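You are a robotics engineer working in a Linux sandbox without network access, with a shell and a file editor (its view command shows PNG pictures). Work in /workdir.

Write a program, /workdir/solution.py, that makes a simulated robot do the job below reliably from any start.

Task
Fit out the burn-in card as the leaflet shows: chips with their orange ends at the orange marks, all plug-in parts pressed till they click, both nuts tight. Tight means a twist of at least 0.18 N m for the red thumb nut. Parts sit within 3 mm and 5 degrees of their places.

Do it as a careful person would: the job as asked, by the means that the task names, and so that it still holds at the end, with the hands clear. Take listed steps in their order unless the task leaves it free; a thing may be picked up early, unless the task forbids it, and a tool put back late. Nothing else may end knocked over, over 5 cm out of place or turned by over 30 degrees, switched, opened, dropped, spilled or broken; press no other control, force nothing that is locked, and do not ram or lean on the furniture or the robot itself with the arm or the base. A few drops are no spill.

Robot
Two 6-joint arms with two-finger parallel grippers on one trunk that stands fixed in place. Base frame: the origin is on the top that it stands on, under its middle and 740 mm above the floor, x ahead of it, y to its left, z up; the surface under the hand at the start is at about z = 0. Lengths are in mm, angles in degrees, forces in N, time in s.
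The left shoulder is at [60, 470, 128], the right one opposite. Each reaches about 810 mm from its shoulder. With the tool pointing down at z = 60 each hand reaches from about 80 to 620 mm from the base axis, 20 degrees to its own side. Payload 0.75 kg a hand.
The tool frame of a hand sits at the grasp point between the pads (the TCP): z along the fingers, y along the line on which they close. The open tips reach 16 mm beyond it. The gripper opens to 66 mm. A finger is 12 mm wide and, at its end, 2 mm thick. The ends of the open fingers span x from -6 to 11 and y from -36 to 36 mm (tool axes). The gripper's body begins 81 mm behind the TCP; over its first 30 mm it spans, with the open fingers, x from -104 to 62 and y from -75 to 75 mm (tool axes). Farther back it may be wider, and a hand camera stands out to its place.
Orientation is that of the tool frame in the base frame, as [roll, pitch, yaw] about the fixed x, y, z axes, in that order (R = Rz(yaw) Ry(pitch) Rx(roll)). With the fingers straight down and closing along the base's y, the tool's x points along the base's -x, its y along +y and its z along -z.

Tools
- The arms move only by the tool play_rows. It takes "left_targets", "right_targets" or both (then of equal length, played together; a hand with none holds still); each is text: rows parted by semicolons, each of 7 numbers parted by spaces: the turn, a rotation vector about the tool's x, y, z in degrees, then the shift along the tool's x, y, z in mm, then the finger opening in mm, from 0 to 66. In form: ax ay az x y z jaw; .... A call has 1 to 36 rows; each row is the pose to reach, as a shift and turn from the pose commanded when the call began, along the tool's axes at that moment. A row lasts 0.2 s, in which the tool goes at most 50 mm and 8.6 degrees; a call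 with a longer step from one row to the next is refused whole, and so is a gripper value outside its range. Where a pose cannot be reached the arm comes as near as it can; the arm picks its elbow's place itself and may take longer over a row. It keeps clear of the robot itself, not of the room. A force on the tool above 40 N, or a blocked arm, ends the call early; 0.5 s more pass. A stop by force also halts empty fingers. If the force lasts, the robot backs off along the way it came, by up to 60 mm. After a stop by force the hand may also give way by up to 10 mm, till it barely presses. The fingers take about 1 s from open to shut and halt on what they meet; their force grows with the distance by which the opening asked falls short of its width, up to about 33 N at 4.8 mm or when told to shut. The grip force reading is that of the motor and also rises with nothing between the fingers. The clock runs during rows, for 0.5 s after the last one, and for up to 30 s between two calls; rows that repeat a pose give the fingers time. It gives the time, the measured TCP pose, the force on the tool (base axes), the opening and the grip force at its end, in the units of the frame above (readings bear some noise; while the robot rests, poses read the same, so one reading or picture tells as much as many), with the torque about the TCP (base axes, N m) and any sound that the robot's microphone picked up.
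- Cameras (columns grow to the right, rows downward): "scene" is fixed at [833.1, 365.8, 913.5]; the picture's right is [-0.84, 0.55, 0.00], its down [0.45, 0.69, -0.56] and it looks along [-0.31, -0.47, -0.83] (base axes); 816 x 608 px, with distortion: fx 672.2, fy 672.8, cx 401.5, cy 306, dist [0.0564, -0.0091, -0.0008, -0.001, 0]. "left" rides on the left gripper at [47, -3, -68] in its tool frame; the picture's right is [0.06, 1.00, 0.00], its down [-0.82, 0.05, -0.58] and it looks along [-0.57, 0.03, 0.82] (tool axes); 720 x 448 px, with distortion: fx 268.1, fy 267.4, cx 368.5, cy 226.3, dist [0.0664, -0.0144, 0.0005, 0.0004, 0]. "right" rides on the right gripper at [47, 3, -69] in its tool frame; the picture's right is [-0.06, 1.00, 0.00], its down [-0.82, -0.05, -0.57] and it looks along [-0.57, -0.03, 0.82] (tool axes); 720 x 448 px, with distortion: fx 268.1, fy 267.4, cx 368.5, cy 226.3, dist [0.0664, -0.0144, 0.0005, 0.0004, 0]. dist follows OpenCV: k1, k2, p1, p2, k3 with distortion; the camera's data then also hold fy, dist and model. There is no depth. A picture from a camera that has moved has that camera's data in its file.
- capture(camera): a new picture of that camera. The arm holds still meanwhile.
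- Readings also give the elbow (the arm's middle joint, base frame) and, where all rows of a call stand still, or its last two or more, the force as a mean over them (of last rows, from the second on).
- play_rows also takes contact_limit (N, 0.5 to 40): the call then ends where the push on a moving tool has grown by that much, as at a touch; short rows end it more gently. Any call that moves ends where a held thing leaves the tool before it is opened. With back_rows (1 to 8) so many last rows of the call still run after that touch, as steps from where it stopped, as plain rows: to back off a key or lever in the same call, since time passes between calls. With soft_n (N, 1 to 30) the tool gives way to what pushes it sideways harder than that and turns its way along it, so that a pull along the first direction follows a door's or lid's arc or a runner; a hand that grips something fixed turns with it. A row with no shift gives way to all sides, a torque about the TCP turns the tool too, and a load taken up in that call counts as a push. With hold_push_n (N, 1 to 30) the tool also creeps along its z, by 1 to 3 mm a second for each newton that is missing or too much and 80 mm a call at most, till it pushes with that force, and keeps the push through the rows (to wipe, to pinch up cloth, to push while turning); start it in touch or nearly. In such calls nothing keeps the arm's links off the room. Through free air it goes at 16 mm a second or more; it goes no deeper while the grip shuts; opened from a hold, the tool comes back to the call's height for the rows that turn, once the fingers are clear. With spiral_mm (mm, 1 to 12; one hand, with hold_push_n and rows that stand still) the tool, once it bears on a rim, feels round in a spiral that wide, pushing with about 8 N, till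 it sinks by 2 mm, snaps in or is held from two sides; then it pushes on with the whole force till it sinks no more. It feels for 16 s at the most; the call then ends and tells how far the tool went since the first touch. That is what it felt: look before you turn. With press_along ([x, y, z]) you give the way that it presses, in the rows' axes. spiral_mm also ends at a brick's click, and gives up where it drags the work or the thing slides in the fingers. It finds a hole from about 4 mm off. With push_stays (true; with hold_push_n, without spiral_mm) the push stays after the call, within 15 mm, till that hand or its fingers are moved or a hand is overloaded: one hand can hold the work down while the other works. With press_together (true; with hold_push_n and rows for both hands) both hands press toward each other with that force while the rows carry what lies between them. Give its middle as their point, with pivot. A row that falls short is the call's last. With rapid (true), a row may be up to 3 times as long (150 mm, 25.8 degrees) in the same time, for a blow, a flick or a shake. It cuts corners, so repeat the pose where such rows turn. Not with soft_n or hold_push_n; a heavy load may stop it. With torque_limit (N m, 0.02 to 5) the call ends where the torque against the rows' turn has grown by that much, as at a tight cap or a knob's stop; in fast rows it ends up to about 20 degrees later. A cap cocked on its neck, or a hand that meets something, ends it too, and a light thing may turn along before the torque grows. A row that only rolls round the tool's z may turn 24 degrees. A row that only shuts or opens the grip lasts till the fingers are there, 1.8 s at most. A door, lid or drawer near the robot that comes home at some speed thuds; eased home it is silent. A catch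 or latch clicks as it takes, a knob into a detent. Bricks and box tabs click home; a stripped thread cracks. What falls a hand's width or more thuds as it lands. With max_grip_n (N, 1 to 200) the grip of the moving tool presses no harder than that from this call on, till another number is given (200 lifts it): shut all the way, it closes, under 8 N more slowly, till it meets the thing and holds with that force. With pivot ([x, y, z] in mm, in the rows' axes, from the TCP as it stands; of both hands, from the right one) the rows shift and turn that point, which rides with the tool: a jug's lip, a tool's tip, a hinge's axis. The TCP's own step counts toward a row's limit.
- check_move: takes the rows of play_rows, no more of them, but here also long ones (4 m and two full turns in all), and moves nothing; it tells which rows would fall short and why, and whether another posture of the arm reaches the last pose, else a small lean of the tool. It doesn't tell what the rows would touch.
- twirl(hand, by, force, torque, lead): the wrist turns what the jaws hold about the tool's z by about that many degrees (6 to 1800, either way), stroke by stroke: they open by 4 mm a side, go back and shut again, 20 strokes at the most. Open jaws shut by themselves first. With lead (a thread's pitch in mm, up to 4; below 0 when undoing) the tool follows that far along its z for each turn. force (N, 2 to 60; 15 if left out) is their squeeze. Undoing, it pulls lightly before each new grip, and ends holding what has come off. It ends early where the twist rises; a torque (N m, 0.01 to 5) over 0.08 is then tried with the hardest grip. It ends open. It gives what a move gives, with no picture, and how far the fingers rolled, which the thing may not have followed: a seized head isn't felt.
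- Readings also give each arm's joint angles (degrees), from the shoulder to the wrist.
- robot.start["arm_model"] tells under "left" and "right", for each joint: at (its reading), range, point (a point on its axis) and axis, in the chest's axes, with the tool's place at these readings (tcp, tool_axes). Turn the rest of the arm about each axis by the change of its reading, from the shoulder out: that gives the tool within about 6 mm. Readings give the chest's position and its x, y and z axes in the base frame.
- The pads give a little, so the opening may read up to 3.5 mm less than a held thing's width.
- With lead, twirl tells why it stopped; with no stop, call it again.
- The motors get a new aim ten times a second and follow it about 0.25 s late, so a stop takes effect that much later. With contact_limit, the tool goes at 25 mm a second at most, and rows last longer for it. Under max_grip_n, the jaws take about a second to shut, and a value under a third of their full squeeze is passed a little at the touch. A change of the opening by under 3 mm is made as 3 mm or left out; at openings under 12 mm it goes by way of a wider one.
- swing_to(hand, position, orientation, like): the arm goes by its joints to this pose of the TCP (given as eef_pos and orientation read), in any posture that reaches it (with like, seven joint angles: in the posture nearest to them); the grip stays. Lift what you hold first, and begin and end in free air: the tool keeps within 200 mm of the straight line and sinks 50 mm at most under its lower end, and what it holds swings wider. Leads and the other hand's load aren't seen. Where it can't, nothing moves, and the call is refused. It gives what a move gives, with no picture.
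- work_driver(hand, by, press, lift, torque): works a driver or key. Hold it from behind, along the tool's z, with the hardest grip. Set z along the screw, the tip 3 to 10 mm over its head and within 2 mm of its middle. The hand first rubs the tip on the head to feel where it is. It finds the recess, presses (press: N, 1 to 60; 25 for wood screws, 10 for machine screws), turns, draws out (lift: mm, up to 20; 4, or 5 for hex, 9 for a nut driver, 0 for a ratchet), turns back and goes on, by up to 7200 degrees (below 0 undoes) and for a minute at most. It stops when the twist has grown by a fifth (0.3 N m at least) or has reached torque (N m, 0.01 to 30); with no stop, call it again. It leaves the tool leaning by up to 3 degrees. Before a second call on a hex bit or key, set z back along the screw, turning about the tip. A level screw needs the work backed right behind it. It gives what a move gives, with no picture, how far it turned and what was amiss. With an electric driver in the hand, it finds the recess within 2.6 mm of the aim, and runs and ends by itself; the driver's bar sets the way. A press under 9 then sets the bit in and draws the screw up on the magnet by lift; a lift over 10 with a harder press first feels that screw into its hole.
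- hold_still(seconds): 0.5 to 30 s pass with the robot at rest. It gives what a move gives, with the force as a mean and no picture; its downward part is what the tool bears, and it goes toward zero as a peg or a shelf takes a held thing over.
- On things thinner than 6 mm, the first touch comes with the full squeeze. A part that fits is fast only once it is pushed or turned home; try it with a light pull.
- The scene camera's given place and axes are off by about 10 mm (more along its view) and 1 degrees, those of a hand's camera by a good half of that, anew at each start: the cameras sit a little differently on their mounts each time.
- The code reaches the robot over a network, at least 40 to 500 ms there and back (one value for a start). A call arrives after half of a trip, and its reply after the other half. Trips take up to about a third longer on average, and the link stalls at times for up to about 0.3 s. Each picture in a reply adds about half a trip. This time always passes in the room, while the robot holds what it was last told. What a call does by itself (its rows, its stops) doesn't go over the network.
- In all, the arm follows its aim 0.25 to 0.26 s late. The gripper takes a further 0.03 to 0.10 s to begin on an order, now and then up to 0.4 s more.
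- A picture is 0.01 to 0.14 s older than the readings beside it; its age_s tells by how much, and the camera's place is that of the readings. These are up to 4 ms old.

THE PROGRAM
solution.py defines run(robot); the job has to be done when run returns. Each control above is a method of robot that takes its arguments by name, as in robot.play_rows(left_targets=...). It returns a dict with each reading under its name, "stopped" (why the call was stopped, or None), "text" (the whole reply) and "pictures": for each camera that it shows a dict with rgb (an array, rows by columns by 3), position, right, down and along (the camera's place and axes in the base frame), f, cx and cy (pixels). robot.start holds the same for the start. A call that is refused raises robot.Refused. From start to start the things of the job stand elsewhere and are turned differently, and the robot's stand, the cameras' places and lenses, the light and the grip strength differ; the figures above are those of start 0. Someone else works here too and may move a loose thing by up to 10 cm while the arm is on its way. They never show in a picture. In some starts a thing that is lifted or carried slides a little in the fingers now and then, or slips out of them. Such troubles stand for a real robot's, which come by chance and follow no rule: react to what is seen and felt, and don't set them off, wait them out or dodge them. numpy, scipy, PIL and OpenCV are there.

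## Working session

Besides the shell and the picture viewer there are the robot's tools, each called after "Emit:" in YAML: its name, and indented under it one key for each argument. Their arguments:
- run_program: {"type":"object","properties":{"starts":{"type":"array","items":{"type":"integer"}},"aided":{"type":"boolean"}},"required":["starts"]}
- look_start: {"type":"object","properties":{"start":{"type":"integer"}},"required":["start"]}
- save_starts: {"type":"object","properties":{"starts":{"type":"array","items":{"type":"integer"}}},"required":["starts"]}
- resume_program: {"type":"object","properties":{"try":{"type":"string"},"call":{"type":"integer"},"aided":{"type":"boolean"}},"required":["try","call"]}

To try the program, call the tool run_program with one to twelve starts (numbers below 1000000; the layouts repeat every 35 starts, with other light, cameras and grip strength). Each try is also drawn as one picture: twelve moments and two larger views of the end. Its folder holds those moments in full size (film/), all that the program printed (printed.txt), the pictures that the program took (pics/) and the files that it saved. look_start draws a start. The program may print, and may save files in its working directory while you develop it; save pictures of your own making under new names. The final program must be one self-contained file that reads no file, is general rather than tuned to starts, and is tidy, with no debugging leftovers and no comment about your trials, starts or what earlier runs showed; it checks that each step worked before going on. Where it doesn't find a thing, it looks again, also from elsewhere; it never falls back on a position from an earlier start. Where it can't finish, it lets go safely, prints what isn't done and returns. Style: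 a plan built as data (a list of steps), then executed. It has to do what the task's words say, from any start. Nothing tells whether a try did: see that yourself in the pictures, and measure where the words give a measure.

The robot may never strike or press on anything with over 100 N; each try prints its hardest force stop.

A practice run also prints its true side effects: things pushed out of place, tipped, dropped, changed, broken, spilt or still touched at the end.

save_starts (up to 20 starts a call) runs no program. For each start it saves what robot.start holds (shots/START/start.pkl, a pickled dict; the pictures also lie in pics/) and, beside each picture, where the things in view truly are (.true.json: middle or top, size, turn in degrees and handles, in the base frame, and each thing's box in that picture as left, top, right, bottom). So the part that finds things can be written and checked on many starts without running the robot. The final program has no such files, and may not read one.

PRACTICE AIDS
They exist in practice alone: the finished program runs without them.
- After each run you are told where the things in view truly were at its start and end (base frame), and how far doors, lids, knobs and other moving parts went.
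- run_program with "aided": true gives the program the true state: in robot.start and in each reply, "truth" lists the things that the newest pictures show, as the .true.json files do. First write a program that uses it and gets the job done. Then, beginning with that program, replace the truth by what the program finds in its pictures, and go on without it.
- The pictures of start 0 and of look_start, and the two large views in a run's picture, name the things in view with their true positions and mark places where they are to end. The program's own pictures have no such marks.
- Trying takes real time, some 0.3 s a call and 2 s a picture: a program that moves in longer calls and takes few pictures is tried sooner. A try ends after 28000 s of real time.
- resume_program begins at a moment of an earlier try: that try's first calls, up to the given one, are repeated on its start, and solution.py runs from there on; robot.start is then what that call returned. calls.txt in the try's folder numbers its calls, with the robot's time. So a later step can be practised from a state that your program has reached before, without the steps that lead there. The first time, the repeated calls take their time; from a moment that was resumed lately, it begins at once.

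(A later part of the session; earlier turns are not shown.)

```bash
cd /workdir; f(){ awk -v a=$2 -v b=$3 '$1>=a && $1<=b' runs/013_start$1/trace.txt | grep -v "  card\|TEXT play_rows \['stopped\|touch below=[-0-9.]* error" | cut -c1-150; }; f 0 455 637 | grep -v hold | tail -22; echo; f 2 360 480 | head -50; echo; f 6 325 360;  echo; f 6 745 780
```

```text
543 935s   touch below=0.5 corner=-1.7 error=[-0.4 -1.1 -0.5 -0.1 -0.2 -0. ] clicked=False
556 955s   line hop=(1, 0.9) error=[ 0.4  0.2  2.7  0.1 -0.   0.1]
558 957s   touch below=-1.2 corner=-3.1 error=[-0.6 -0.8  1.2 -0.   0.3  0. ] clicked=False
575 982s   line hop=(-1, -0.9) error=[ 0.1  0.3  2.3  0.3 -0.6  0. ]
577 984s   touch below=0.5 corner=0.1 error=[ 1.1 -0.9 -0.5 -0.2 -0.5  0. ] clicked=False
587 1000s   line hop=(1, -0.9) error=[-0.  -0.3  1.6  0.4 -0.6  0. ]
589 1001s   touch below=4.6 corner=3.2 error=[-0.8  0.6 -4.6  0.1 -0.3  0.2] clicked=False
593 1009s   note what=laid left=5.7 error=[-0.8  2.8  1.  -1.9  2.   0.5]
597 1014s   off error=None
597 1014s MISHAP the clamp bar does not sit right
597 1014s == recover
598 1017s == clamp bar at the studs
602 1023s move clamp bar [ 414.2 -164.3   67.3] z [-0. -0.  1.] right w20 [ 0. -0. -2.] 0>0 c0.5 final
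604 1026s MISHAP a part is not where it was
604 1026s == recover
616 1053s == clamp bar at the studs
616 1053s MISHAP the clamp bar is not to be found
616 1053s == recover
626 1078s == clamp bar at the studs
626 1078s MISHAP the clamp bar is not to be found
626 1078s == recover
637 1101s == thumb nut at S1

361 647s move heat sink [ 633.6 -241.    21.3] z [ 0.3 -0.   0.9] right w35 [-3.  0.  2.] 11>30 c1.6 [ 384.  -223.    22.2]
380 682s   note what=pick error=[-0.1 -0.2  0.6  0.3 -0.4 -0.3] depth=21.5
383 690s STOP play_rows stopped in row 13 (right hand): the held thing left the tool; the commanded pose is now the measured one
383 690s MISHAP the right arm was stopped: stopped in row 13 (right hand): the held thing left the tool; the commanded pose is now the measured one
383 690s == recover
390 699s == heat sink at the top of U3
392 702s   label kind=heat sink sharpness=[0. 0.] contrast=[0. 0.]
394 706s   label kind=heat sink sharpness=[0.  1.4] contrast=[0. 5.]
394 706s move heat sink [ 594.6 -191.2   28.1] z [-0.9 -0.4 -0. ] NONE
396 710s   label kind=heat sink sharpness=[1.7 0. ] contrast=[23.  0.]
396 710s move heat sink [ 442.  -395.5   22.2] z [-0.  0.  1.] right w44 [-0. -3.  2.] 15>15 c0.2 final
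413 740s   note what=pick error=[ 1.2  1.3  0.9  0.3 -1.   0.3] depth=13.6
417 747s   hold [ 0.1  0.2  0.1  0.1  1.  -0.6] [ 0.1  0.2  0.1  0.1  1.2 -0.5] [(51, 58), (51, 58)]
420 751s   hold [ 0.   0.2  0.1 -0.1  0.2 -0.8] [ 0.   0.2  0.1 -0.1  0.3 -0.8] [(47, 58), (47, 58)]
423 755s   hold [ 0.1  0.2  0.1 -0.1  1.2 -0.8] [ 0.1  0.2  0.1 -0.1  1.3 -0.8] [(52, 58), (53, 58)]
431 768s   line hop=(0, 0) error=[ 0.2  0.3  2.1 -0.  -0.1 -0. ]
433 770s   hold [-0.5  0.   0.4  0.6 -0.9  0.1] [-0.4 -0.   0.4  0.7 -0.9  0.2] [(46, 58), (46, 58)]
433 770s   touch below=5.8 corner=5.0 error=[-0.   0.  -5.8 -0.4  0.4 -0.1] clicked=False
434 772s   note what=laid left=0.5 error=[-0.  -0.1 -0.8 -2.3  1.4 -0.8]
438 777s   off error=[-0.3 -0.5 -0.6 -0.1 -0.3 -0.3]
438 777s == heat sink at the top of U4
442 784s move heat sink [ 594.4 -191.4   28.6] z [-0.9 -0.4 -0. ] NONE
444 789s   label kind=blue load module sharpness=[0.  1.  0.  0.9] contrast=[ 0. 47.  0.  0.]
458 824s   note what=pick error=[-0.5  0.4 -0.2  0.1 -0.5 -0.1] depth=15.0
462 829s   hold [-0.3  0.2 -0.2 -0.  -0.6 -0.3] [-0.2  0.2 -0.2 -0.1 -1.4 -0.4] [(40, 45), (44, 45)]
467 839s   down error=[-0.8 -0.  -0.6  0.4 -0.1  0.1] left=-0.6
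470 844s MISHAP no hand can get at the heat sink
470 844s == recover
471 846s == heat sink at the top of U4
475 852s move heat sink [ 594.7 -191.    28.1] z [-0.9 -0.4 -0. ] NONE

342 617s   note what=pick error=[-0.2 -0.3 -2.2 -0.2 -0.2  0.1] depth=22.6
344 621s STOP play_rows stopped in row 6 (right hand): the held thing left the tool; the commanded pose is now the measured one
344 621s MISHAP the right arm was stopped: stopped in row 6 (right hand): the held thing left the tool; the commanded pose is now the measured one
344 621s == recover
351 632s == heat sink at the top of U3
353 636s   label kind=heat sink sharpness=[1.6 0. ] contrast=[19.  0.]
353 636s move heat sink [ 691.5 -346.2   14.2] z [-0. -0.  1.] right w35 [ 3. -0.  6.] 15>15 c1.7 final

748 1266s   hold [ 1.1  0.3 -1.  -0.1 -1.3  0.1] [ 2.4  0.2  0.1 -0.1 -2.   0.2] [(42, 45), (43, 46)]
750 1271s   hold [ 0.6  0.4 -0.5 -0.1 -1.2  0.1] [ 8.   0.4  7.1 -0.  -1.5  0.1] [(43, 46), (44, 46)]
755 1281s   down error=[ 0.  -0.2 -2.5  0.2 -0.1  0.2] left=-2.5
758 1286s == clamp bar at the studs
762 1291s move clamp bar [328.8 192.7   6.4] z [ 0. -0.  1.] left w20 [0. 0. 2.] 44>45 c2.1 final
771 1308s   note what=pick error=[-0.9  0.2  0.1  0.1 -0.3  0.1] depth=7.6
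774 1314s STOP play_rows stopped in row 6 (left hand): the held thing left the tool; the commanded pose is now the measured one
774 1314s MISHAP the left arm was stopped: stopped in row 6 (left hand): the held thing left the tool; the commanded pose is now the measured one
774 1314s == recover
780 1321s == clamp bar at the studs
```

```bash
cd /workdir; cat src/82_looking.py src/68_finding.py
```

```text
# ---------------------------------------------------------------- looking for parts

LABEL_CONTRAST = .04
SHARP = .7  # pixels a millimetre that it takes to tell a plain face from a labelled one


def look_at(bench, target, distance, rate):
    """Takes a picture of a point, along the line of sight that `rate` likes best among the free ones."""
    space, options = bench.space(), []
    for arm, farther in itertools.product(bench.arms.values(), (0, 50, 120)):
        q, sights = arm.viewpoints(target, distance + farther, (0, 15, 30, 45, 55), space, 16)
        if len(q):
            hidden = space.above(target - sights[:, None] * np.arange(35, distance, 8)[:, None], 0) < 0
            scores = rate(sights) - hidden - np.abs(q - arm.q).max(1) / 700 - farther / 200 - .2 * (arm is not bench.active)
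            options.append((scores.max(), arm, q[scores.argmax()]))
    if not options:
        raise Mishap("no hand can bring its camera there")
    _, arm, q = max(options, key=lambda option: option[0])
    bench.use(arm.side).travel(q, space, OPEN)
    return arm.capture()


def recognise(bench, views):
    """Adds the missing parts that the pictures show."""
    if BAR in bench.missing():
        score, pose = find_bar([bench.unobstructed(view) for view in views], bench.on_table)
        bench.parts += [Part(BAR, pose)] if score > .5 else []
    wanted = {kind: count for kind, count in bench.missing().items() if kind is not BAR}
    bench.parts += find_parts([bench.unobstructed(view) for view in views], wanted, bench.ground, bench.on_table)


def survey(bench):
    """Looks over both trays, quarter by quarter."""
    for tray, _ in sorted(bench.trays, key=lambda tray: tray[0][1, 3]):
        for x, y in ((-70, -70), (80, -70), (80, 70), (-70, 70)):
            towards = unit(-tray[:3, :2] @ (x, y) / 250 - Z)
            yield look_at(bench, carry(tray, (x, y, 10)), 250, lambda sights: 3 * sights @ towards)


def strange_spots(bench):
    """Points at which the scene camera sees the colour of a missing part, likeliest first."""
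    bench.use(None)
    view = bench.unobstructed(bench.scene())
    colours = dict.fromkeys("orange" if kind is CHIP else kind.colour for kind in bench.missing())
    found = [[point for point in seeds(view, colour, 1.5 if colour == "orange" else 4) if bench.on_table(point)]
             for colour in colours]
    return [point for rank in itertools.zip_longest(*found) for point in rank if point is not None]


def search(bench):
    """Looks about till no part is missing: where one was lost, and then wherever the scene camera sees its colour."""
    looked = []
    for targets in (lambda: bench.lost, lambda: strange_spots(bench)[:8]):
        for target in targets() if bench.missing() else []:
            if bench.missing() and all(np.linalg.norm(target - old) > 50 for old in looked):
                looked.append(target)
                recognise(bench, [look_at(bench, target * (1, 1, 0) + 15 * Z, 220, lambda sights: -2 * sights[:, 2])])
    bench.lost = []


def measure(bench, part, view, spread=(1.5, 1.5, 1, .5, .5, 2)):
    """The pose of a known part by one picture, or None where it is not there."""
    views = [bench.unobstructed(view, part)]
    fits = [fit_part(views, part.kind, part.pose, spread, (8, 5, 3, 2)),
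            fit_edges(views, part.kind.edges, part.pose, spread, (4, 3, 2, 2), least=4.)]
    fit = max(fits, key=lambda fit: fit.hits)
    LOG.append(dict(tag="measure", kind=part.kind.name, was=part.pose, pose=fit.pose, hits=[(f.hits, f.seen) for f in fits], agree=agreement(views, part.kind, fit.pose)))
    return fit.pose if fit.share > .45 and agreement(views, part.kind, fit.pose) > .42 else None


def check_neighbours(bench, view, part):
    """Forgets those other loose parts that a picture should show well and does not."""
    for other in [other for other in bench.parts if other is not part and not other.site and other.kind is not BAR]:
        shown = match(bench.unobstructed(view, other), other.kind, other.pose[None])[1][0]
        if shown > .8 and np.linalg.norm(other.pose[:3, 3] - view.eye) < 230:
            if measure(bench, other, view, (3, 3, 2, 1, 1, 4)) is None and identify([view], other.kind, other.pose[:3, 3], bench.ground)[0] < .5:
                bench.forget(other)


def sight_part(bench, part, view):
    """The pose of a part by a new picture, in which its neighbours have to be where they were, too."""
    check_neighbours(bench, view, part)
    seen = measure(bench, part, view)
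    if seen is None:
        bench.forget(part)
    if bench.lost:
        raise Mishap("a part is not where it was")
    return seen


def inspect_bar(bench, part):
    """Looks down on both ends of the bar."""
    ends = carry(part.pose, [(x, 0, 0) for x in (-100, 100)])
    views = [bench.unobstructed(look_at(bench, end, 170, lambda sights: -4 * sights[:, 2]), part) for end in ends]
    poses = part.pose @ shift(np.arange(-30, 31, 2.)[:, None] * X)
    start = poses[sum(score * shown for score, shown in (match(view, BAR, poses) for view in views)).argmax()]
    fit = max((fit_part(views, BAR, pose, [4, 4, 3, 1, 1, 2], (10, 6, 4, 2)) for pose in (part.pose, start)), key=lambda fit: fit.hits)
    LOG.append(dict(tag="bar", was=part.pose, pose=fit.pose, hits=(fit.hits, fit.seen)))
    if fit.share < .45 or agreement(views, BAR, fit.pose) < .42:
        bench.forget(part)
        raise Mishap("the clamp bar is not where it was")
    part.pose, part.oriented = bench.at_rest(BAR, fit.pose), True


def inspect(bench, part):
    """Looks at a part from close by, and from more sides till it is clear which face is its top."""
    kind, views = part.kind, []
    if kind is BAR:
        return inspect_bar(bench, part)
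    tops = np.array(list({tuple(np.round(way[:3, 2])): way for way in kind.lookalikes}.values()))
    sharpness, contrast = np.zeros((2, len(tops)))
    for _ in range(6):
        normals = (part.pose @ tops)[:, :3, 2]
        unseen = normals[(sharpness < SHARP) & (normals[:, 2] > -.7) & bool(kind.label) & (not part.oriented)]

        def rate(sights):
            stale = sum(ramp(sights @ unit(part.pose[:3, 3] - old.eye), .8, 1) for old in views)
            return ramp(-sights @ unseen.T, .25, .65).sum(1) - (1 if views else 4) * np.abs(sights[:, 2] + .83) - stale

        views.append(look_at(bench, part.pose[:3, 3], 135, rate))
        bare = [bench.unobstructed(view, part) for view in views]
        part.pose = fit_part(bare, kind, part.pose, [4, 4, 2, 3, 3, 6], (8, 5, 3, 2)).pose if len(views) == 1 else part.pose
        if len(views) == 1 and not part.oriented:
            score, pose = identify(bare, kind, part.pose[:3, 3], bench.ground)
            part.pose = pose if score > agreement(bare, kind, part.pose) + .03 else part.pose
        part.pose = fit_part(bare, kind, part.pose, [3, 3, 2, 3, 3, 4]).pose
        seen = sight_part(bench, part, views[-1])
        if kind.label and not part.oriented:
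            for k, top in enumerate(tops):
                sharp, stands_out = label_contrast(bare[-1], kind, seen @ top)
                sharpness[k], contrast[k] = (sharp, stands_out) if sharp > sharpness[k] else (sharpness[k], contrast[k])
            clear, hidden = sharpness >= SHARP, (part.pose @ tops)[:, 2, 2] < -.7
            labelled = clear & (contrast > LABEL_CONTRAST)
            LOG.append(dict(tag="label", kind=kind.name, sharpness=sharpness.copy(), contrast=contrast.copy()))
            if labelled.any():
                part.pose = part.pose @ tops[np.argmax(contrast * labelled)]
            elif hidden.any() and (clear | hidden).all():
                part.pose = part.pose @ tops[hidden.argmax()]
            else:
                continue
            part.pose, part.oriented = fit_part(bare, kind, part.pose, [2, 2, 2, 2, 2, 2], (3, 2)).pose, True
        if len(views) > 1 or upward(part.pose)[2] > np.cos(np.radians(4)):
            part.pose, part.oriented = bench.at_rest(kind, part.pose), True
            return
    raise Mishap(f"the top of the {kind.name} is not to be made out")


# ---------------------------------------------------------------- finding and measuring parts


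def match(view, kind, poses):
    """For each pose: how well the colours in and around the part's outline agree, and what share of it shows."""
    eyes = carry(inv(poses), [view.eye])[:, 0]
    rims = kind.rims.only(slice(None, None, 2))
    rim = kind.facing(eyes)[:, ::2].prod(-1) < 0
    across = unit(np.cross(rims.along, rims.points - eyes[:, None]))
    across *= np.sign((across * rims.outward).sum(-1, keepdims=True))
    width = 2.2 * np.maximum(1, np.linalg.norm(eyes, axis=1) / view.focal[0])[:, None, None]
    inner, outer = (view.project(carry(poses, rims.points + way * width * across)) for way in (-1, 1))
    shown = rim * view.sample(inner, view.free, nearest=True) * view.sample(outer, view.free, nearest=True)
    inside, outside = (view.sample(pixels, view.likeness(kind.colour)) / 100 for pixels in (inner, outer))
    step = ramp(np.linalg.norm(view.sample(inner) - view.sample(outer), axis=-1), 10, 45)
    score = ((.5 * inside + .5 * (inside - outside).clip(0) * step + .2 * step) * shown).sum(1) / (1.2 * shown.sum(1) + 1e-6)
    for x, y, z, length, width, colour in kind.marks:
        pixels = view.project(carry(poses, block(shift(x, y, z), (.5 * length, .6 * width, 0))[::2]))
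        marked = view.sample(pixels, view.likeness(colour)).mean(1) / 100
        score += .3 * (marked - .7) * (unit(eyes)[:, 2] > .3) - .1 * (unit(eyes)[:, 2] <= .3)
    return score - .12 * kind.squat * (np.abs(poses[:, 2, 2]) < .7), shown.sum(1) / rim.sum(1)


def shade_in(view, kind, pose):
    """The log of the brightness of the part's upper face against that of the ground around it."""
    solid = kind.solid(pose)
    top = solid[np.argsort(-solid[:, 2])[:kind.sides]]
    ring = pose[:3, 3] + carry(turn(2, np.arange(0, 360, 20)), [(min(kind.size[0], 40), 0, 0)])[:, 0]
    inside, around = (view.sample(view.project(points)).max(1) for points in ((top + top.mean(0)) / 2, ring))
    return np.log((np.median(inside) + 8) / (np.percentile(around, 65) + 8))


def agreement(views, kind, pose):
    """The match over all pictures that show the place, from 0 to about 1."""
    scores, weights, shades = [], [], []
    for view in views:
        (score,), (shown,) = match(view, kind, pose[None])
        if shown > (.2 if kind is BAR else .55):
            scores.append(score)
            weights.append(shown * view.focal[0] / np.linalg.norm(view.eye - pose[:3, 3]))
            shades.append(0 if kind.shade is None else shade_in(view, kind, pose) - kind.shade)
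    if not scores:
        return 0.
    return np.average(scores, weights=weights) - .6 * ramp(abs(np.median(shades)), .15 if kind.shade is None or kind.shade > -.5 else .5, 1.2)


def showing(views, point, most):
    """The pictures that show a point best."""
    views = [view for view in views if view.shows(point + 8 * CORNERS).mean() > .5]
    return sorted(views, key=lambda view: np.linalg.norm(view.eye - point) / view.focal[0])[:most]


def fit_part(views, kind, pose, spread, coarse=(6, 4, 2)):
    """Fits by colour first, which shadows do not disturb, and then by the edges themselves."""
    rough = fit_edges([view.tinted(kind.colour) for view in views], kind.silhouette, pose, spread, coarse, least=8.)
    return fit_edges(views, kind.edges, rough.pose, spread, (2.5, 2, 2), least=4., prior=pose)


def seeds(view, colour, radius):
    """Points on the table at the middles of blobs of a colour, given how wide such a part is at least."""
    pixels = np.stack(np.meshgrid(*(np.arange(n) for n in view.free.shape[::-1])), -1)
    mask = view.likeness(colour) > 50
    mask = cv2.morphologyEx(mask.astype(np.uint8), cv2.MORPH_OPEN, np.ones((3, 3)))
    depth = cv2.distanceTransform(cv2.morphologyEx(mask, cv2.MORPH_CLOSE, np.ones((7, 7))) & view.free, cv2.DIST_L2, 5)
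    depth = cv2.GaussianBlur(depth, (0, 0), 2)
    peaks = pixels[(depth >= cv2.dilate(depth, np.ones((13, 13)))) & (depth > 1.2)]
    if not len(peaks):
        return np.zeros((0, 3))
    points = view.at_height(peaks, 20)
    wide = depth[peaks[:, 1], peaks[:, 0]] * np.linalg.norm(points - view.eye, axis=1) / view.focal[0]
    return points[np.argsort(-wide)][(np.sort(wide)[::-1] > radius) & (np.sort(wide)[::-1] < 36)]


def guesses(view, kind, point, ground):
    """Poses in which a part may lie near a point. `ground` gives the tilts and heights that the place allows."""
    step = 30 if kind.sides > 4 else 5 if kind is BAR else 15
    ways = (turn(2, np.arange(0, 360 if kind.marks else 180, step))[:, None] @ kind.rests()).reshape(-1, 4, 4)
    poses = np.vstack([kind.set_on(tilt @ ways, height) for tilt, height in ground(point, kind)])
    ray = point - view.eye
    poses[:, :2, 3] = view.eye[:2] + ray[:2] * (poses[:, 2:3, 3] - view.eye[2]) / ray[2]
    return poses


def identify(views, kind, point, ground):
    """The best pose for a part of this kind near a point, with its agreement."""
    views = showing(views, point, 4)
    if not views:
        return 0., None
    poses = guesses(views[0], kind, point, ground)
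    for steps, kept in ((steps_around(6, (1, 1, 0)), 40), (steps_around(3, (1, 1, 0)), 40)):
        poses = (shift(steps)[:, None] @ poses).reshape(-1, 4, 4)
        scores = 0
        for view in views[:1 if len(poses) > 1000 else 3]:
            score, shown = match(view, kind, poses)
            scores = scores + np.where(shown > .5, score, .3)
        poses = poses[np.argsort(-scores)[:kept]]
    if agreement(views, kind, poses[0]) < .35:
        return 0., None
    starts = []
    for pose in poses:
        if len(starts) < 4 and all(apart(pose @ kind.lookalikes, other)[1].min() > 14 for other in starts):
            starts.append(pose)
    fits = [fit_part(views, kind, pose, [6, 6, 2, 3, 3, 12]) for pose in starts]
    return max(((agreement(views, kind, fit.pose) * (.6 + .4 * min(1, fit.share / .7)), fit.pose) for fit in fits),
               key=lambda item: item[0])


def find_parts(views, wanted, ground, allowed):
    """Finds parts by kind, `wanted[kind]` of each at most, at points that `allowed` lets pass."""
    candidates = []
    for colour in dict.fromkeys(kind.colour for kind in wanted):
        kinds = [kind for kind in wanted if kind.colour == colour]
        tried = [(shift(0, 0, -99), 0)]
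        for view in views:
            for point in seeds(view, "orange", 1.5) if colour == "chip" else seeds(view, colour, 4.5):
                ray = unit(point - view.eye)
                if not allowed(point) or any(np.linalg.norm(np.cross(pose[:3, 3] - point, ray)) < reach for pose, reach in tried):
                    continue
                tried.append((shift(point), 7))
                for kind in kinds:
                    starts = [point] if colour != "chip" else point + steps_around(13, (1, 1, 0))[1:5]
                    score, pose = max((identify(views, kind, start, ground) for start in starts), key=lambda item: item[0])
                    if score > .5:
                        candidates.append((score, kind, pose))
                        tried.append((pose, (20 if score > .7 else 8)))
    found = []
    for score, kind, pose in sorted(candidates, key=lambda item: -item[0]):
        crowded = any(apart(pose, other.pose)[0] < .4 * (kind.size[:2].min() + other.kind.size[:2].min()) for other in found)
        if not crowded and sum(other.kind is kind for other in found) < wanted[kind]:
            found.append(Part(kind, pose))
    return found


def find_bar(views, allowed):
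    """The best pose for the clamp bar, with its agreement."""
    shown = sum(from_above(view, view.free, 24) for view in views)
    drab = sum(from_above(view, view.likeness("drab") / 100 * view.free, 24) for view in views) / shown.clip(1e-3)
    plan = np.where(shown > .5, drab - .3, 0).astype(np.float32)
    options = [(0., None)]
    for rough in find_pattern(plan, [(0, 0, 290, 46, -.7), (0, 0, *BAR.size[:2], 1.)], 4, 15):
        if allowed(rough[:3, 3]):
            pose = fit_part(views, BAR, rough @ shift(0, 0, 21), [8, 8, 2, 1, .5, 3], (10, 6, 4, 2)).pose
            poses = pose @ shift(np.arange(-40, 41, 2.)[:, None] * X)
            scores = sum(score * shown for score, shown in (match(view, BAR, poses) for view in views))
            fit = fit_part(views, BAR, poses[scores.argmax()], [4, 4, 2, 1, .5, 2])
            options.append((agreement(views, BAR, fit.pose) * (.6 + .4 * min(1, fit.share / .7)), fit.pose))
    return max(options, key=lambda option: option[0])


def label_contrast(view, kind, pose):
    """How sharply a picture shows the part's top (pixels a millimetre), and how much a label stands out on it."""
    length, width, (ink, window) = kind.label
    x, y = np.meshgrid(*(np.arange(1.5 - half, half - 1.4, .5) for half in kind.size[:2] / 2))
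    points = carry(pose, np.dstack([x, y, np.full(x.shape, kind.size[2] / 2)]))
    inside, sight = (np.abs(x) < length / 2) & (np.abs(y) < width / 2), view.eye - points.mean((0, 1))
    if not view.shows(points)[inside].all():
        return 0., 0.
    inked = np.log(cv2.GaussianBlur(view.sample(view.project(points)), (0, 0), 1) + 20) @ np.float32(ink)
    strokes = cv2.morphologyEx(inked, cv2.MORPH_TOPHAT, np.ones(window))[inside]
    return unit(sight) @ pose[:3, 2] * view.focal[0] / np.linalg.norm(sight), np.sqrt(np.mean(strokes ** 2))
```

```bash
cd /workdir && wc -l src/*.py dev/*.py && cat src/00_head.py src/10_geom.py src/20_kin.py
```

```text
    20 src/00_head.py
    87 src/10_geom.py
    51 src/20_kin.py
   203 src/30_view.py
    48 src/40_card.py
   130 src/42_parts.py
    66 src/45_hand.py
    61 src/50_calibration.py
    52 src/55_space.py
   270 src/60_arm.py
   140 src/65_room.py
   162 src/68_finding.py
   132 src/70_planner.py
   183 src/80_bench.py
   147 src/82_looking.py
   182 src/85_handling.py
   127 src/87_fitting.py
    72 src/88_nuts.py
   108 src/90_plan.py
    33 dev/e1.py
    14 dev/e2.py
    13 dev/e3.py
    18 dev/e4.py
    21 dev/full.py
    63 dev/n1.py
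    81 dev/spy.py
    30 dev/survey.py
  2514 total
"""Fits out the burn-in card: chips, heat sinks, clamp bar, thumb nuts and plug-in parts.

The card's known shape calibrates the arms and the cameras. Parts are found by colour and
measured by fitting boxes to their edges. A planner chooses hands and grasps, and turns or
passes on a part by way of the table where one grasp will not do.

Lengths are in mm, angles in degrees, and poses are 4 x 4 matrices in the base frame.
"""
import collections
import contextlib
import copy
import functools
import itertools
from dataclasses import dataclass, field

import cv2
import numpy as np
from scipy.optimize import least_squares
from scipy.spatial.transform import Rotation


# ---------------------------------------------------------------- geometry

X, Y, Z = np.eye(3)
CORNERS = np.array(list(itertools.product((-.5, .5), repeat=3)))


def unit(v):
    return v / np.maximum(np.linalg.norm(v, axis=-1, keepdims=True), 1e-12)


def shift(x, y=None, z=None):
    """Pose(s) of a pure translation, from a vector or from three numbers."""
    v = np.asarray(x if y is None else (x, y, z), float)
    pose = np.zeros(v.shape[:-1] + (4, 4)) + np.eye(4)
    pose[..., :3, 3] = v
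    return pose


def turn(axis, angle):
    """Pose(s) of a turn about axis 0, 1 or 2."""
    a = np.radians(np.asarray(angle, float))
    i, j = (axis + 1) % 3, (axis + 2) % 3
    pose = np.zeros(a.shape + (4, 4)) + np.eye(4)
    pose[..., i, i] = pose[..., j, j] = np.cos(a)
    pose[..., j, i] = np.sin(a)
    pose[..., i, j] = -np.sin(a)
    return pose


def twist(v):
    """Pose(s) from a shift and a rotation vector, six numbers each."""
    v = np.asarray(v, float)
    pose = shift(v[..., :3])
    pose[..., :3, :3] = Rotation.from_rotvec(v[..., 3:], degrees=True).as_matrix()
    return pose


def untwist(pose):
    turned = Rotation.from_matrix(pose[..., :3, :3]).as_rotvec(degrees=True)
    return np.concatenate([pose[..., :3, 3], turned], -1)


def frame(x, y, z, origin=(0, 0, 0)):
    pose = shift(origin)
    pose[:3, :3] = Rotation.from_matrix(np.column_stack([x, y, z])).as_matrix()
    return pose


def inv(pose):
    out = np.zeros(pose.shape) + np.eye(4)
    out[..., :3, :3] = np.swapaxes(pose[..., :3, :3], -1, -2)
    out[..., :3, 3] = -(out[..., :3, :3] @ pose[..., :3, 3:])[..., 0]
    return out


def carry(pose, points):
    """Points moved by one pose, or by each pose of a stack."""
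    points = np.asarray(points, float)
    if pose.ndim == 2:
        return points @ pose[:3, :3].T + pose[:3, 3]
    return points @ np.swapaxes(pose[..., :3, :3], -1, -2) + pose[..., None, :3, 3]


def nudge(pose, v):
    """The pose shifted, and turned about its own origin, along the base axes."""
    out = twist(v) @ shift(-pose[:3, 3]) @ pose
    out[..., :3, 3] += pose[:3, 3]
    return out


def offset(pose, other):
    """The nudge that brings a pose to the other one."""
    v = untwist(other @ inv(pose))
    v[..., :3] = other[..., :3, 3] - pose[..., :3, 3]
    return v


def apart(pose, other):
    """Distance and angle between two poses."""
    v = offset(pose, other)
    return np.linalg.norm(v[..., :3], axis=-1), np.linalg.norm(v[..., 3:], axis=-1)


def heading(v):
    return np.degrees(np.arctan2(v[..., 1], v[..., 0]))


# ---------------------------------------------------------------- kinematics

JOINT_AXES = (2, 1, 1, 2, 1, 2)
LINKS = shift([(0, 0, 0), (59.55, 0, 300), (0, 0, 200), (0, 0, 100), (0, 0, 0), (0, 0, 199.75)])
JOINT_LOW = np.array([-100, -40, 19, -150, 8, -170.])
JOINT_HIGH = np.array([100, 68, 160, 150, 122, 170.])


def joint_frames(shoulder, q):
    """The frame of each joint after its turn, and last that of the tool."""
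    pose, frames = shift(shoulder), []
    for k, axis in enumerate(JOINT_AXES):
        frames.append(pose @ turn(axis, q[..., k]))
        pose = frames[-1] @ LINKS[k]
    return frames + [pose]


def forward(shoulder, q):
    return joint_frames(shoulder, q)[-1]


def inverse(shoulder, tool):
    """Joint angles (elbow up, wrist unflipped) for tool pose(s); NaN where out of reach."""
    wrist = (tool @ inv(LINKS[5]))[..., :3, 3] - shoulder
    upper, fore = np.linalg.norm(LINKS[1, :3, 3]), LINKS[2, 2, 3] + LINKS[3, 2, 3]
    crook = np.arctan2(LINKS[1, 0, 3], LINKS[1, 2, 3])
    span = np.linalg.norm(wrist, axis=-1)
    with np.errstate(invalid="ignore"):
        lift = np.arccos((upper ** 2 + span ** 2 - fore ** 2) / (2 * upper * span))
        bend = np.arccos((span ** 2 - upper ** 2 - fore ** 2) / (2 * upper * fore))
    q = [heading(wrist), np.degrees(np.arccos(wrist[..., 2] / span) - lift - crook), np.degrees(bend + crook)]
    rest = inv(turn(2, q[0]) @ turn(1, q[1] + q[2])) @ tool
    q += [heading(rest[..., :3, 2]), np.degrees(np.arccos(np.clip(rest[..., 2, 2], -1, 1))),
          np.degrees(np.arctan2(rest[..., 2, 1], -rest[..., 2, 0]))]
    return np.stack(q, -1)


def within_limits(q, margin=0.):
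    return ((q >= JOINT_LOW + margin) & (q <= JOINT_HIGH - margin)).all(-1)


def jacobian(shoulder, q):
    """The tool's nudge for one degree of each joint, as columns."""
    return offset(forward(shoulder, q), forward(shoulder, q + .01 * np.eye(6))).T / .01


def joints_near(shoulder, q, tool):
    """Refines coarse joint angles by the finer reading of the tool's pose."""
    slopes = jacobian(shoulder, q)
    return q + slopes.T @ np.linalg.solve(slopes @ slopes.T + .05 * np.eye(6), offset(forward(shoulder, q), tool))
```

```bash
cd /workdir && cat src/60_arm.py
```

```text
# ---------------------------------------------------------------- moving an arm

SHOULDER = np.eye(6)[1]
CRUISE = 40.  # no hand travels lower than this, in case something has been moved into its way


class Mishap(Exception):
    """Something went wrong that a fresh look and another try may put right."""


def read_pose(reply, side):
    pose = shift(reply[f"{side}_eef_pos"])
    pose[:3, :3] = Rotation.from_euler("xyz", reply[f"{side}_orientation"], degrees=True).as_matrix()
    return pose


class Arm:
    """One arm. `q` is what its joints read and `aim` what they were last told; friction keeps the two apart."""
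    STIFFNESS = np.array([43, 265, 227, 10.4, 37, 10.4])  # N m per radian
    LAGS = np.array([[-.17, -.2, -.9, -.17, -.2, -.17], [.17, 0, .05, .17, .2, .17]])  # falling, rising
    LEEWAY = np.array([[.3, 1, .8, .3, .4, .3], [.3, .3, .5, .3, .4, .3]])  # how far the true lags may differ
    RELUCTANCE = np.array([1.5, .05, 30, .05, .05, .05])  # to use a joint for fine moves

    def __init__(self, robot, side):
        self.robot, self.side = robot, side
        self.signs = np.array([-1, 1, 1, -1, 1, -1] if side == "left" else [1] * 6)
        self.shoulder = np.add(robot.start["chest position"], robot.start["arm_model"][side]["point"][1])
        mount = inv(read_pose(robot.start, side)) @ View(robot.start["pictures"][side]).pose
        self.model = Calibration(self.shoulder, mount)
        self.lags, self.jaw, self.clicked = self.LAGS.copy(), OPEN, False
        self.part = self.held_width = None
        self.grasped = self.hold = None  # the part's pose in the tool's frame: as it was taken, and as it was last seen
        self.read(robot.start)
        self.lose_aim()

    @property
    def tool(self):
        return self.model.tool(self.q)

    def read(self, reply):
        coarse = np.delete(reply[f"{self.side}_joint angles"], 2) * self.signs
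        self.q = joints_near(self.shoulder, coarse, read_pose(reply, self.side))
        self.width = reply[f"{self.side}_grip_width"]
        self.force = np.array(reply[f"{self.side}_ft_force"])
        self.stopped = reply["stopped"]
        self.listen(reply)

    def listen(self, reply):
        """A part snaps as it goes home, and pops if it comes out again."""
        sounds = str(reply.get("heard"))
        if "snap" in sounds or "pop" in sounds:
            self.clicked = sounds.rfind("snap") > sounds.rfind("pop")

    def lag(self, q, rising):
        """How far the aim has to lead each joint. Raising the arm takes the more, the farther it reaches out."""
        load = np.sin(np.radians(np.cumsum(q[[1, 2, 4]]) + (11, 0, 0))) @ (.56, .3, .1)
        return np.where(rising, self.lags[1], self.lags[0]) - np.where(rising, .5, 2.9) * max(load, .1) * SHOULDER

    def learn_lag(self, steps):
        """Adapts to the lag that is left after a move through free air."""
        surprise = (self.aim - self.q - self.lag(self.q, steps > 0)).clip(-.5, .5) * (np.abs(steps) > .02)
        self.lags[(steps > 0).astype(int), range(6)] += (.5 + .4 * SHOULDER) * surprise
        self.lags = self.lags.clip(self.LAGS - self.LEEWAY, self.LAGS + self.LEEWAY)

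    def slack(self):
        """The aim at which the arm stays where it is and pushes on nothing."""
        return self.q + (self.lag(self.q, True) + self.lag(self.q, False)) / 2

    def lose_aim(self):
        self.aim, self.aim_known = self.slack(), False

    def regain_aim(self):
        """Rows count from the aim, so after a stop it is set outright. For free air only."""
        if not self.aim_known:
            aim = np.clip(self.aim, JOINT_LOW, JOINT_HIGH)
            pose = forward(self.shoulder, aim)
            self.read(self.robot.swing_to(
                hand=self.side, position=pose[:3, 3].tolist(), like=np.insert(aim * self.signs, 2, 0).tolist(),
                orientation=Rotation.from_matrix(pose[:3, :3]).as_euler("xyz", degrees=True).tolist()))
            self.aim, self.aim_known = aim, not self.stopped

    def play(self, aims, jaw=None, rest=0, **options):
        """Plays a row for each aim, with more put in where one would be too long, and rests for some rows."""
        self.jaw = self.jaw if jaw is None else float(np.clip(jaw, 0, OPEN))
        aims = np.vstack([self.aim, aims, *[aims[-1]] * rest])
        poses = forward(self.shoulder, aims)
        distance, angle = apart(poses[:-1], poses[1:])
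        steps = np.abs(np.diff(aims, axis=0))
        turning = np.where(steps[:, :5].any(1), angle / 8.4, steps[:, 5] / 23)  # a pure roll may be faster
        counts = np.ceil(np.maximum(distance / 49, turning)).astype(int).clip(1)
        aims = np.vstack([np.linspace(a, b, n + 1)[1:] for a, b, n in zip(aims, aims[1:], counts)])
        for chunk in np.split(aims, range(36, len(aims), 36)):
            moves = untwist(inv(forward(self.shoulder, self.aim)) @ forward(self.shoulder, chunk))
            rows = ";".join(" ".join(f"{v:.3f}" for v in (*move[3:], *move[:3], self.jaw)) for move in moves)
            self.read(self.robot.play_rows(**{f"{self.side}_targets": rows}, **options))
            self.aim = chunk[-1]
            if self.stopped:
                self.lose_aim()
                raise Mishap(f"the {self.side} arm was stopped: {self.stopped}")

    def ease(self, aim, rows=2, rest=2):
        self.play(np.linspace(self.aim, aim, rows + 1)[1:], rest=rest)

    def grip(self, jaw, squeeze=200):
        self.play([self.aim], jaw, max_grip_n=squeeze)

    def paced(self, path, speed):
        """Rows along a path of joint angles, `speed` mm a row at most, starting and ending gently."""
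        distance, angle = apart(forward(self.shoulder, path[:-1]), forward(self.shoulder, path[1:]))
        effort = np.maximum.reduce([distance / speed, angle / min(8, speed / 2), np.abs(np.diff(path, axis=0)).max(1) / 10])
        done = np.concatenate([[0], np.cumsum(effort)])
        count = int(np.ceil(done[-1] + 1))
        pace = np.minimum(1, (np.minimum(np.arange(count), np.arange(count)[::-1]) + 1) / 2)
        marks = np.cumsum(pace) / pace.sum() * done[-1]
        return np.column_stack([np.interp(marks, done, column) for column in path.T])

    def follow(self, path, speed, jaw=None):
        """Takes the joints along a path, each aim leading by the lag that friction causes."""
        if not (np.isfinite(path).all() and within_limits(path[-1], -1.5)):
            raise Mishap(f"the {self.side} arm cannot reach that far")
        rows = self.paced(np.vstack([self.q, path]), speed)
        steps, lag, aims = np.diff(np.vstack([self.q, rows]), axis=0), self.aim - self.q, []
        for row, step in zip(rows, steps):
            kept = lag.clip(self.lag(row, False) - .3, self.lag(row, True) + .3)
            lag = np.where(np.abs(step) < .02, kept, self.lag(row, step > 0))
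            aims.append(row + lag)
        self.play(aims, jaw, rest=1)
        if np.abs(self.q - rows[-1]).max() > 4:
            self.lose_aim()
            raise Mishap(f"the {self.side} arm did not get where it was sent")

    def glide(self, tool, speed):
        """Moves the tool in a straight line."""
        start = self.tool
        self.follow(self.model.joints(nudge(start, np.linspace(0, 1, 9)[1:, None] * offset(start, tool))), speed)

    def rise(self, height, speed=12.):
        """Lifts the tool: straight up where the arm can, else by the shoulder."""
        above = shift(0, 0, height) @ self.tool
        if within_limits(self.model.joints(above)):
            self.glide(above, speed)
        else:
            self.follow([self.q + height / self.slopes(TIP)[2, 1] * SHOULDER], speed)

    def slopes(self, point):
        """The nudge of a point of the tool for one degree of each joint, as columns."""
        return offset(self.tool @ shift(point), self.model.tool(self.q + .01 * np.eye(6)) @ shift(point)).T / .01

    def step(self, steps, rows=2):
        """Moves some joints by small angles, and leaves the aims of the others as they are."""
        goal = self.q + steps
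        self.ease(np.where(steps == 0, self.aim, goal + self.lag(goal, steps > 0)), rows)

    def trim(self, tool, point, tolerance=.25, turning=.6):
        """Sets the wrist so that lowering the shoulder will bring a point of the tool to where that pose has it.

        Wrist and shoulder are the joints that make small moves best. `turning` counts a degree of heading in mm.
        """
        weights = np.array([1, 1, 1, .15, .15, turning])
        for _ in range(5):
            slopes = weights[:, None] * self.slopes(point)
            error = weights * offset(self.tool @ shift(point), tool @ shift(point))
            steps = np.linalg.solve(slopes.T @ slopes + np.diag(self.RELUCTANCE ** 2), slopes.T @ error)
            steps *= (np.abs(steps) * np.linalg.norm(slopes, axis=0) > tolerance) * (1 - SHOULDER)
            if not steps.any():
                break
            self.step(steps)
            self.learn_lag(steps)

    def height(self, point):
        return carry(self.tool, point)[2]

    def lower(self, height, point):
        """Lowers a point of the tool by the shoulder alone, to a height or till it is held up. Gives how far it stays above."""
        stalls = 0
        while (drop := self.height(point) - height) > .9 and stalls < 2:
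            stage = drop / np.ceil(drop / 8)
            self.step(stage / -self.slopes(point)[2, 1] * SHOULDER, 3)
            stalls += self.height(point) - height > drop - stage / 3
        return drop

    def hang(self, height, point):
        """Brings a point of the tool to a height in free air: by the shoulder alone, and from above."""
        for _ in range(6):
            drop = self.height(point) - height
            if -1 < drop < .8 and self.aim[1] - self.q[1] > self.lag(self.q, True)[1] - .2:
                break
            drop -= 0 if 0 < drop < 3 else 1.2 if drop > 0 else 3
            steps = drop / -self.slopes(point)[2, 1] * SHOULDER
            self.step(steps, int(np.ceil(abs(drop) / 6)) + 1)
            self.learn_lag(steps)

    def approach(self, tool, point, height, jaw=None):
        """Sets the joints for a pose, except that the shoulder holds a point of the tool that high above it."""
        goal = self.model.joints(tool)
        for _ in range(3):
            if jaw in (None, self.jaw) and (np.abs(goal - self.q) < (.25, 90, .35, 2, 2, 2)).all():
                break
            steps = goal + (height + 8) / self.slopes(point)[2, 1] * SHOULDER - self.q
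            self.follow([self.q + steps], 12., jaw)
            self.learn_lag(steps)
        self.hang(carry(tool, point)[2] + height, point)

    def press(self, tool, force, point):
        """Pushes a point of the tool down with about that force, on the vertical through a pose."""
        q = self.model.joints(shift(0, 0, self.height(point) - carry(tool, point)[2]) @ tool)
        slopes = self.slopes(point)
        torques = np.degrees(-force * slopes[2]) / 1000
        self.ease(q + self.lag(q, np.linalg.solve(slopes, -np.eye(6)[2]) > 0) + np.degrees(torques / self.STIFFNESS), 3)

    def relax(self):
        """Takes the push off the tool and leaves it where it is."""
        self.ease(self.slack(), 3, 0)

    def hand_points(self, jaw=None):
        if self.part:
            return np.vstack([finger_points(self.width), carry(self.hold, self.part.kind.rims.points), self.part.kind.solid(self.hold)])
        jaw = self.width if jaw is None else jaw
        return finger_points(max(jaw, self.width), min(jaw, self.width))

    def travel(self, goal, space, jaw=None, margin=14):
        """Goes to joint angles, with the shoulder raised as far as it takes to pass over everything."""
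        if not within_limits(goal, -1.5):
            raise Mishap(f"the {self.side} arm cannot reach that far")
        straight, lifts, points = np.linspace(self.q, goal, 41), np.arange(0, 80, 2.), self.hand_points(jaw)
        raised = straight[:, None] - lifts[:, None] * SHOULDER
        frames = self.model.frames(raised)
        able = ((raised[..., 1] >= JOINT_LOW[1]) | (lifts == 0)) & (carry(frames[-1], points)[..., 2].min(-1) > CRUISE)
        for berth in (margin, 6, 2):
            free = able & (space.clearance(frames, points, berth) > 0)
            if free.any(1).all():
                break
        else:
            raise Mishap(f"there is no clear way for the {self.side} arm")
        needed = lifts[free.argmax(1)]
        apart_by = np.abs(np.arange(41)[:, None] - np.arange(41)).clip(1) - 1
        lift = (needed - apart_by * np.abs(goal - self.q).max() / 60).max(1).clip(0)
        lift = np.minimum(lift, np.where(free, lifts, 0).max(1))
        path = np.vstack([straight - lift[:, None] * SHOULDER, goal])
        if not self.aim_known:
            self.follow(np.linspace(self.q, path[0] - SHOULDER, 3), 20.)
            self.regain_aim()
        self.follow(np.vstack([np.linspace(a, b, 4)[1:] for a, b in zip([self.q, *path], path)]), 45., jaw)

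    def capture(self):
        """A picture from the hand's camera, at the pose that the calibration gives it."""
        reply = self.robot.capture(camera=self.side)
        self.listen(reply)
        view = View(reply["pictures"][self.side])
        self.q = joints_near(self.shoulder, self.q, view.pose @ inv(self.model.given_mount))
        view.q, view.opening = self.q, self.width
        self.place_view(view)
        return view

    def place_view(self, view):
        tool = self.model.tool(view.q)
        view.pose, view.free = tool @ self.model.mount(), np.ones_like(view.free)
        mask_fingers(view, tool, view.opening, 4 if self.model.finger_sights else 25)

    def viewpoints(self, target, distance, slants, space, margin):
        """Joint angles from which the camera sees the target past the fingers, and its lines of sight."""
        slant, azimuth, roll = (v.ravel() for v in np.meshgrid(slants, np.arange(0, 360, 20), np.arange(0, 360, 30)))
        sights = shift(target) @ turn(2, azimuth) @ turn(1, 180 - slant) @ turn(2, roll)
        q = self.model.joints(sights @ shift(0, 0, -distance) @ inv(SIGHT))
        good = within_limits(q, 3) & (np.abs(q[:, 3]) < 80) & (q[:, 4] > 20)
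        q, sights = q[good], sights[good]
        good = space.clearance(self.model.frames(q), self.hand_points(OPEN), margin) > 0
        return q[good], sights[good, :3, 2]
```

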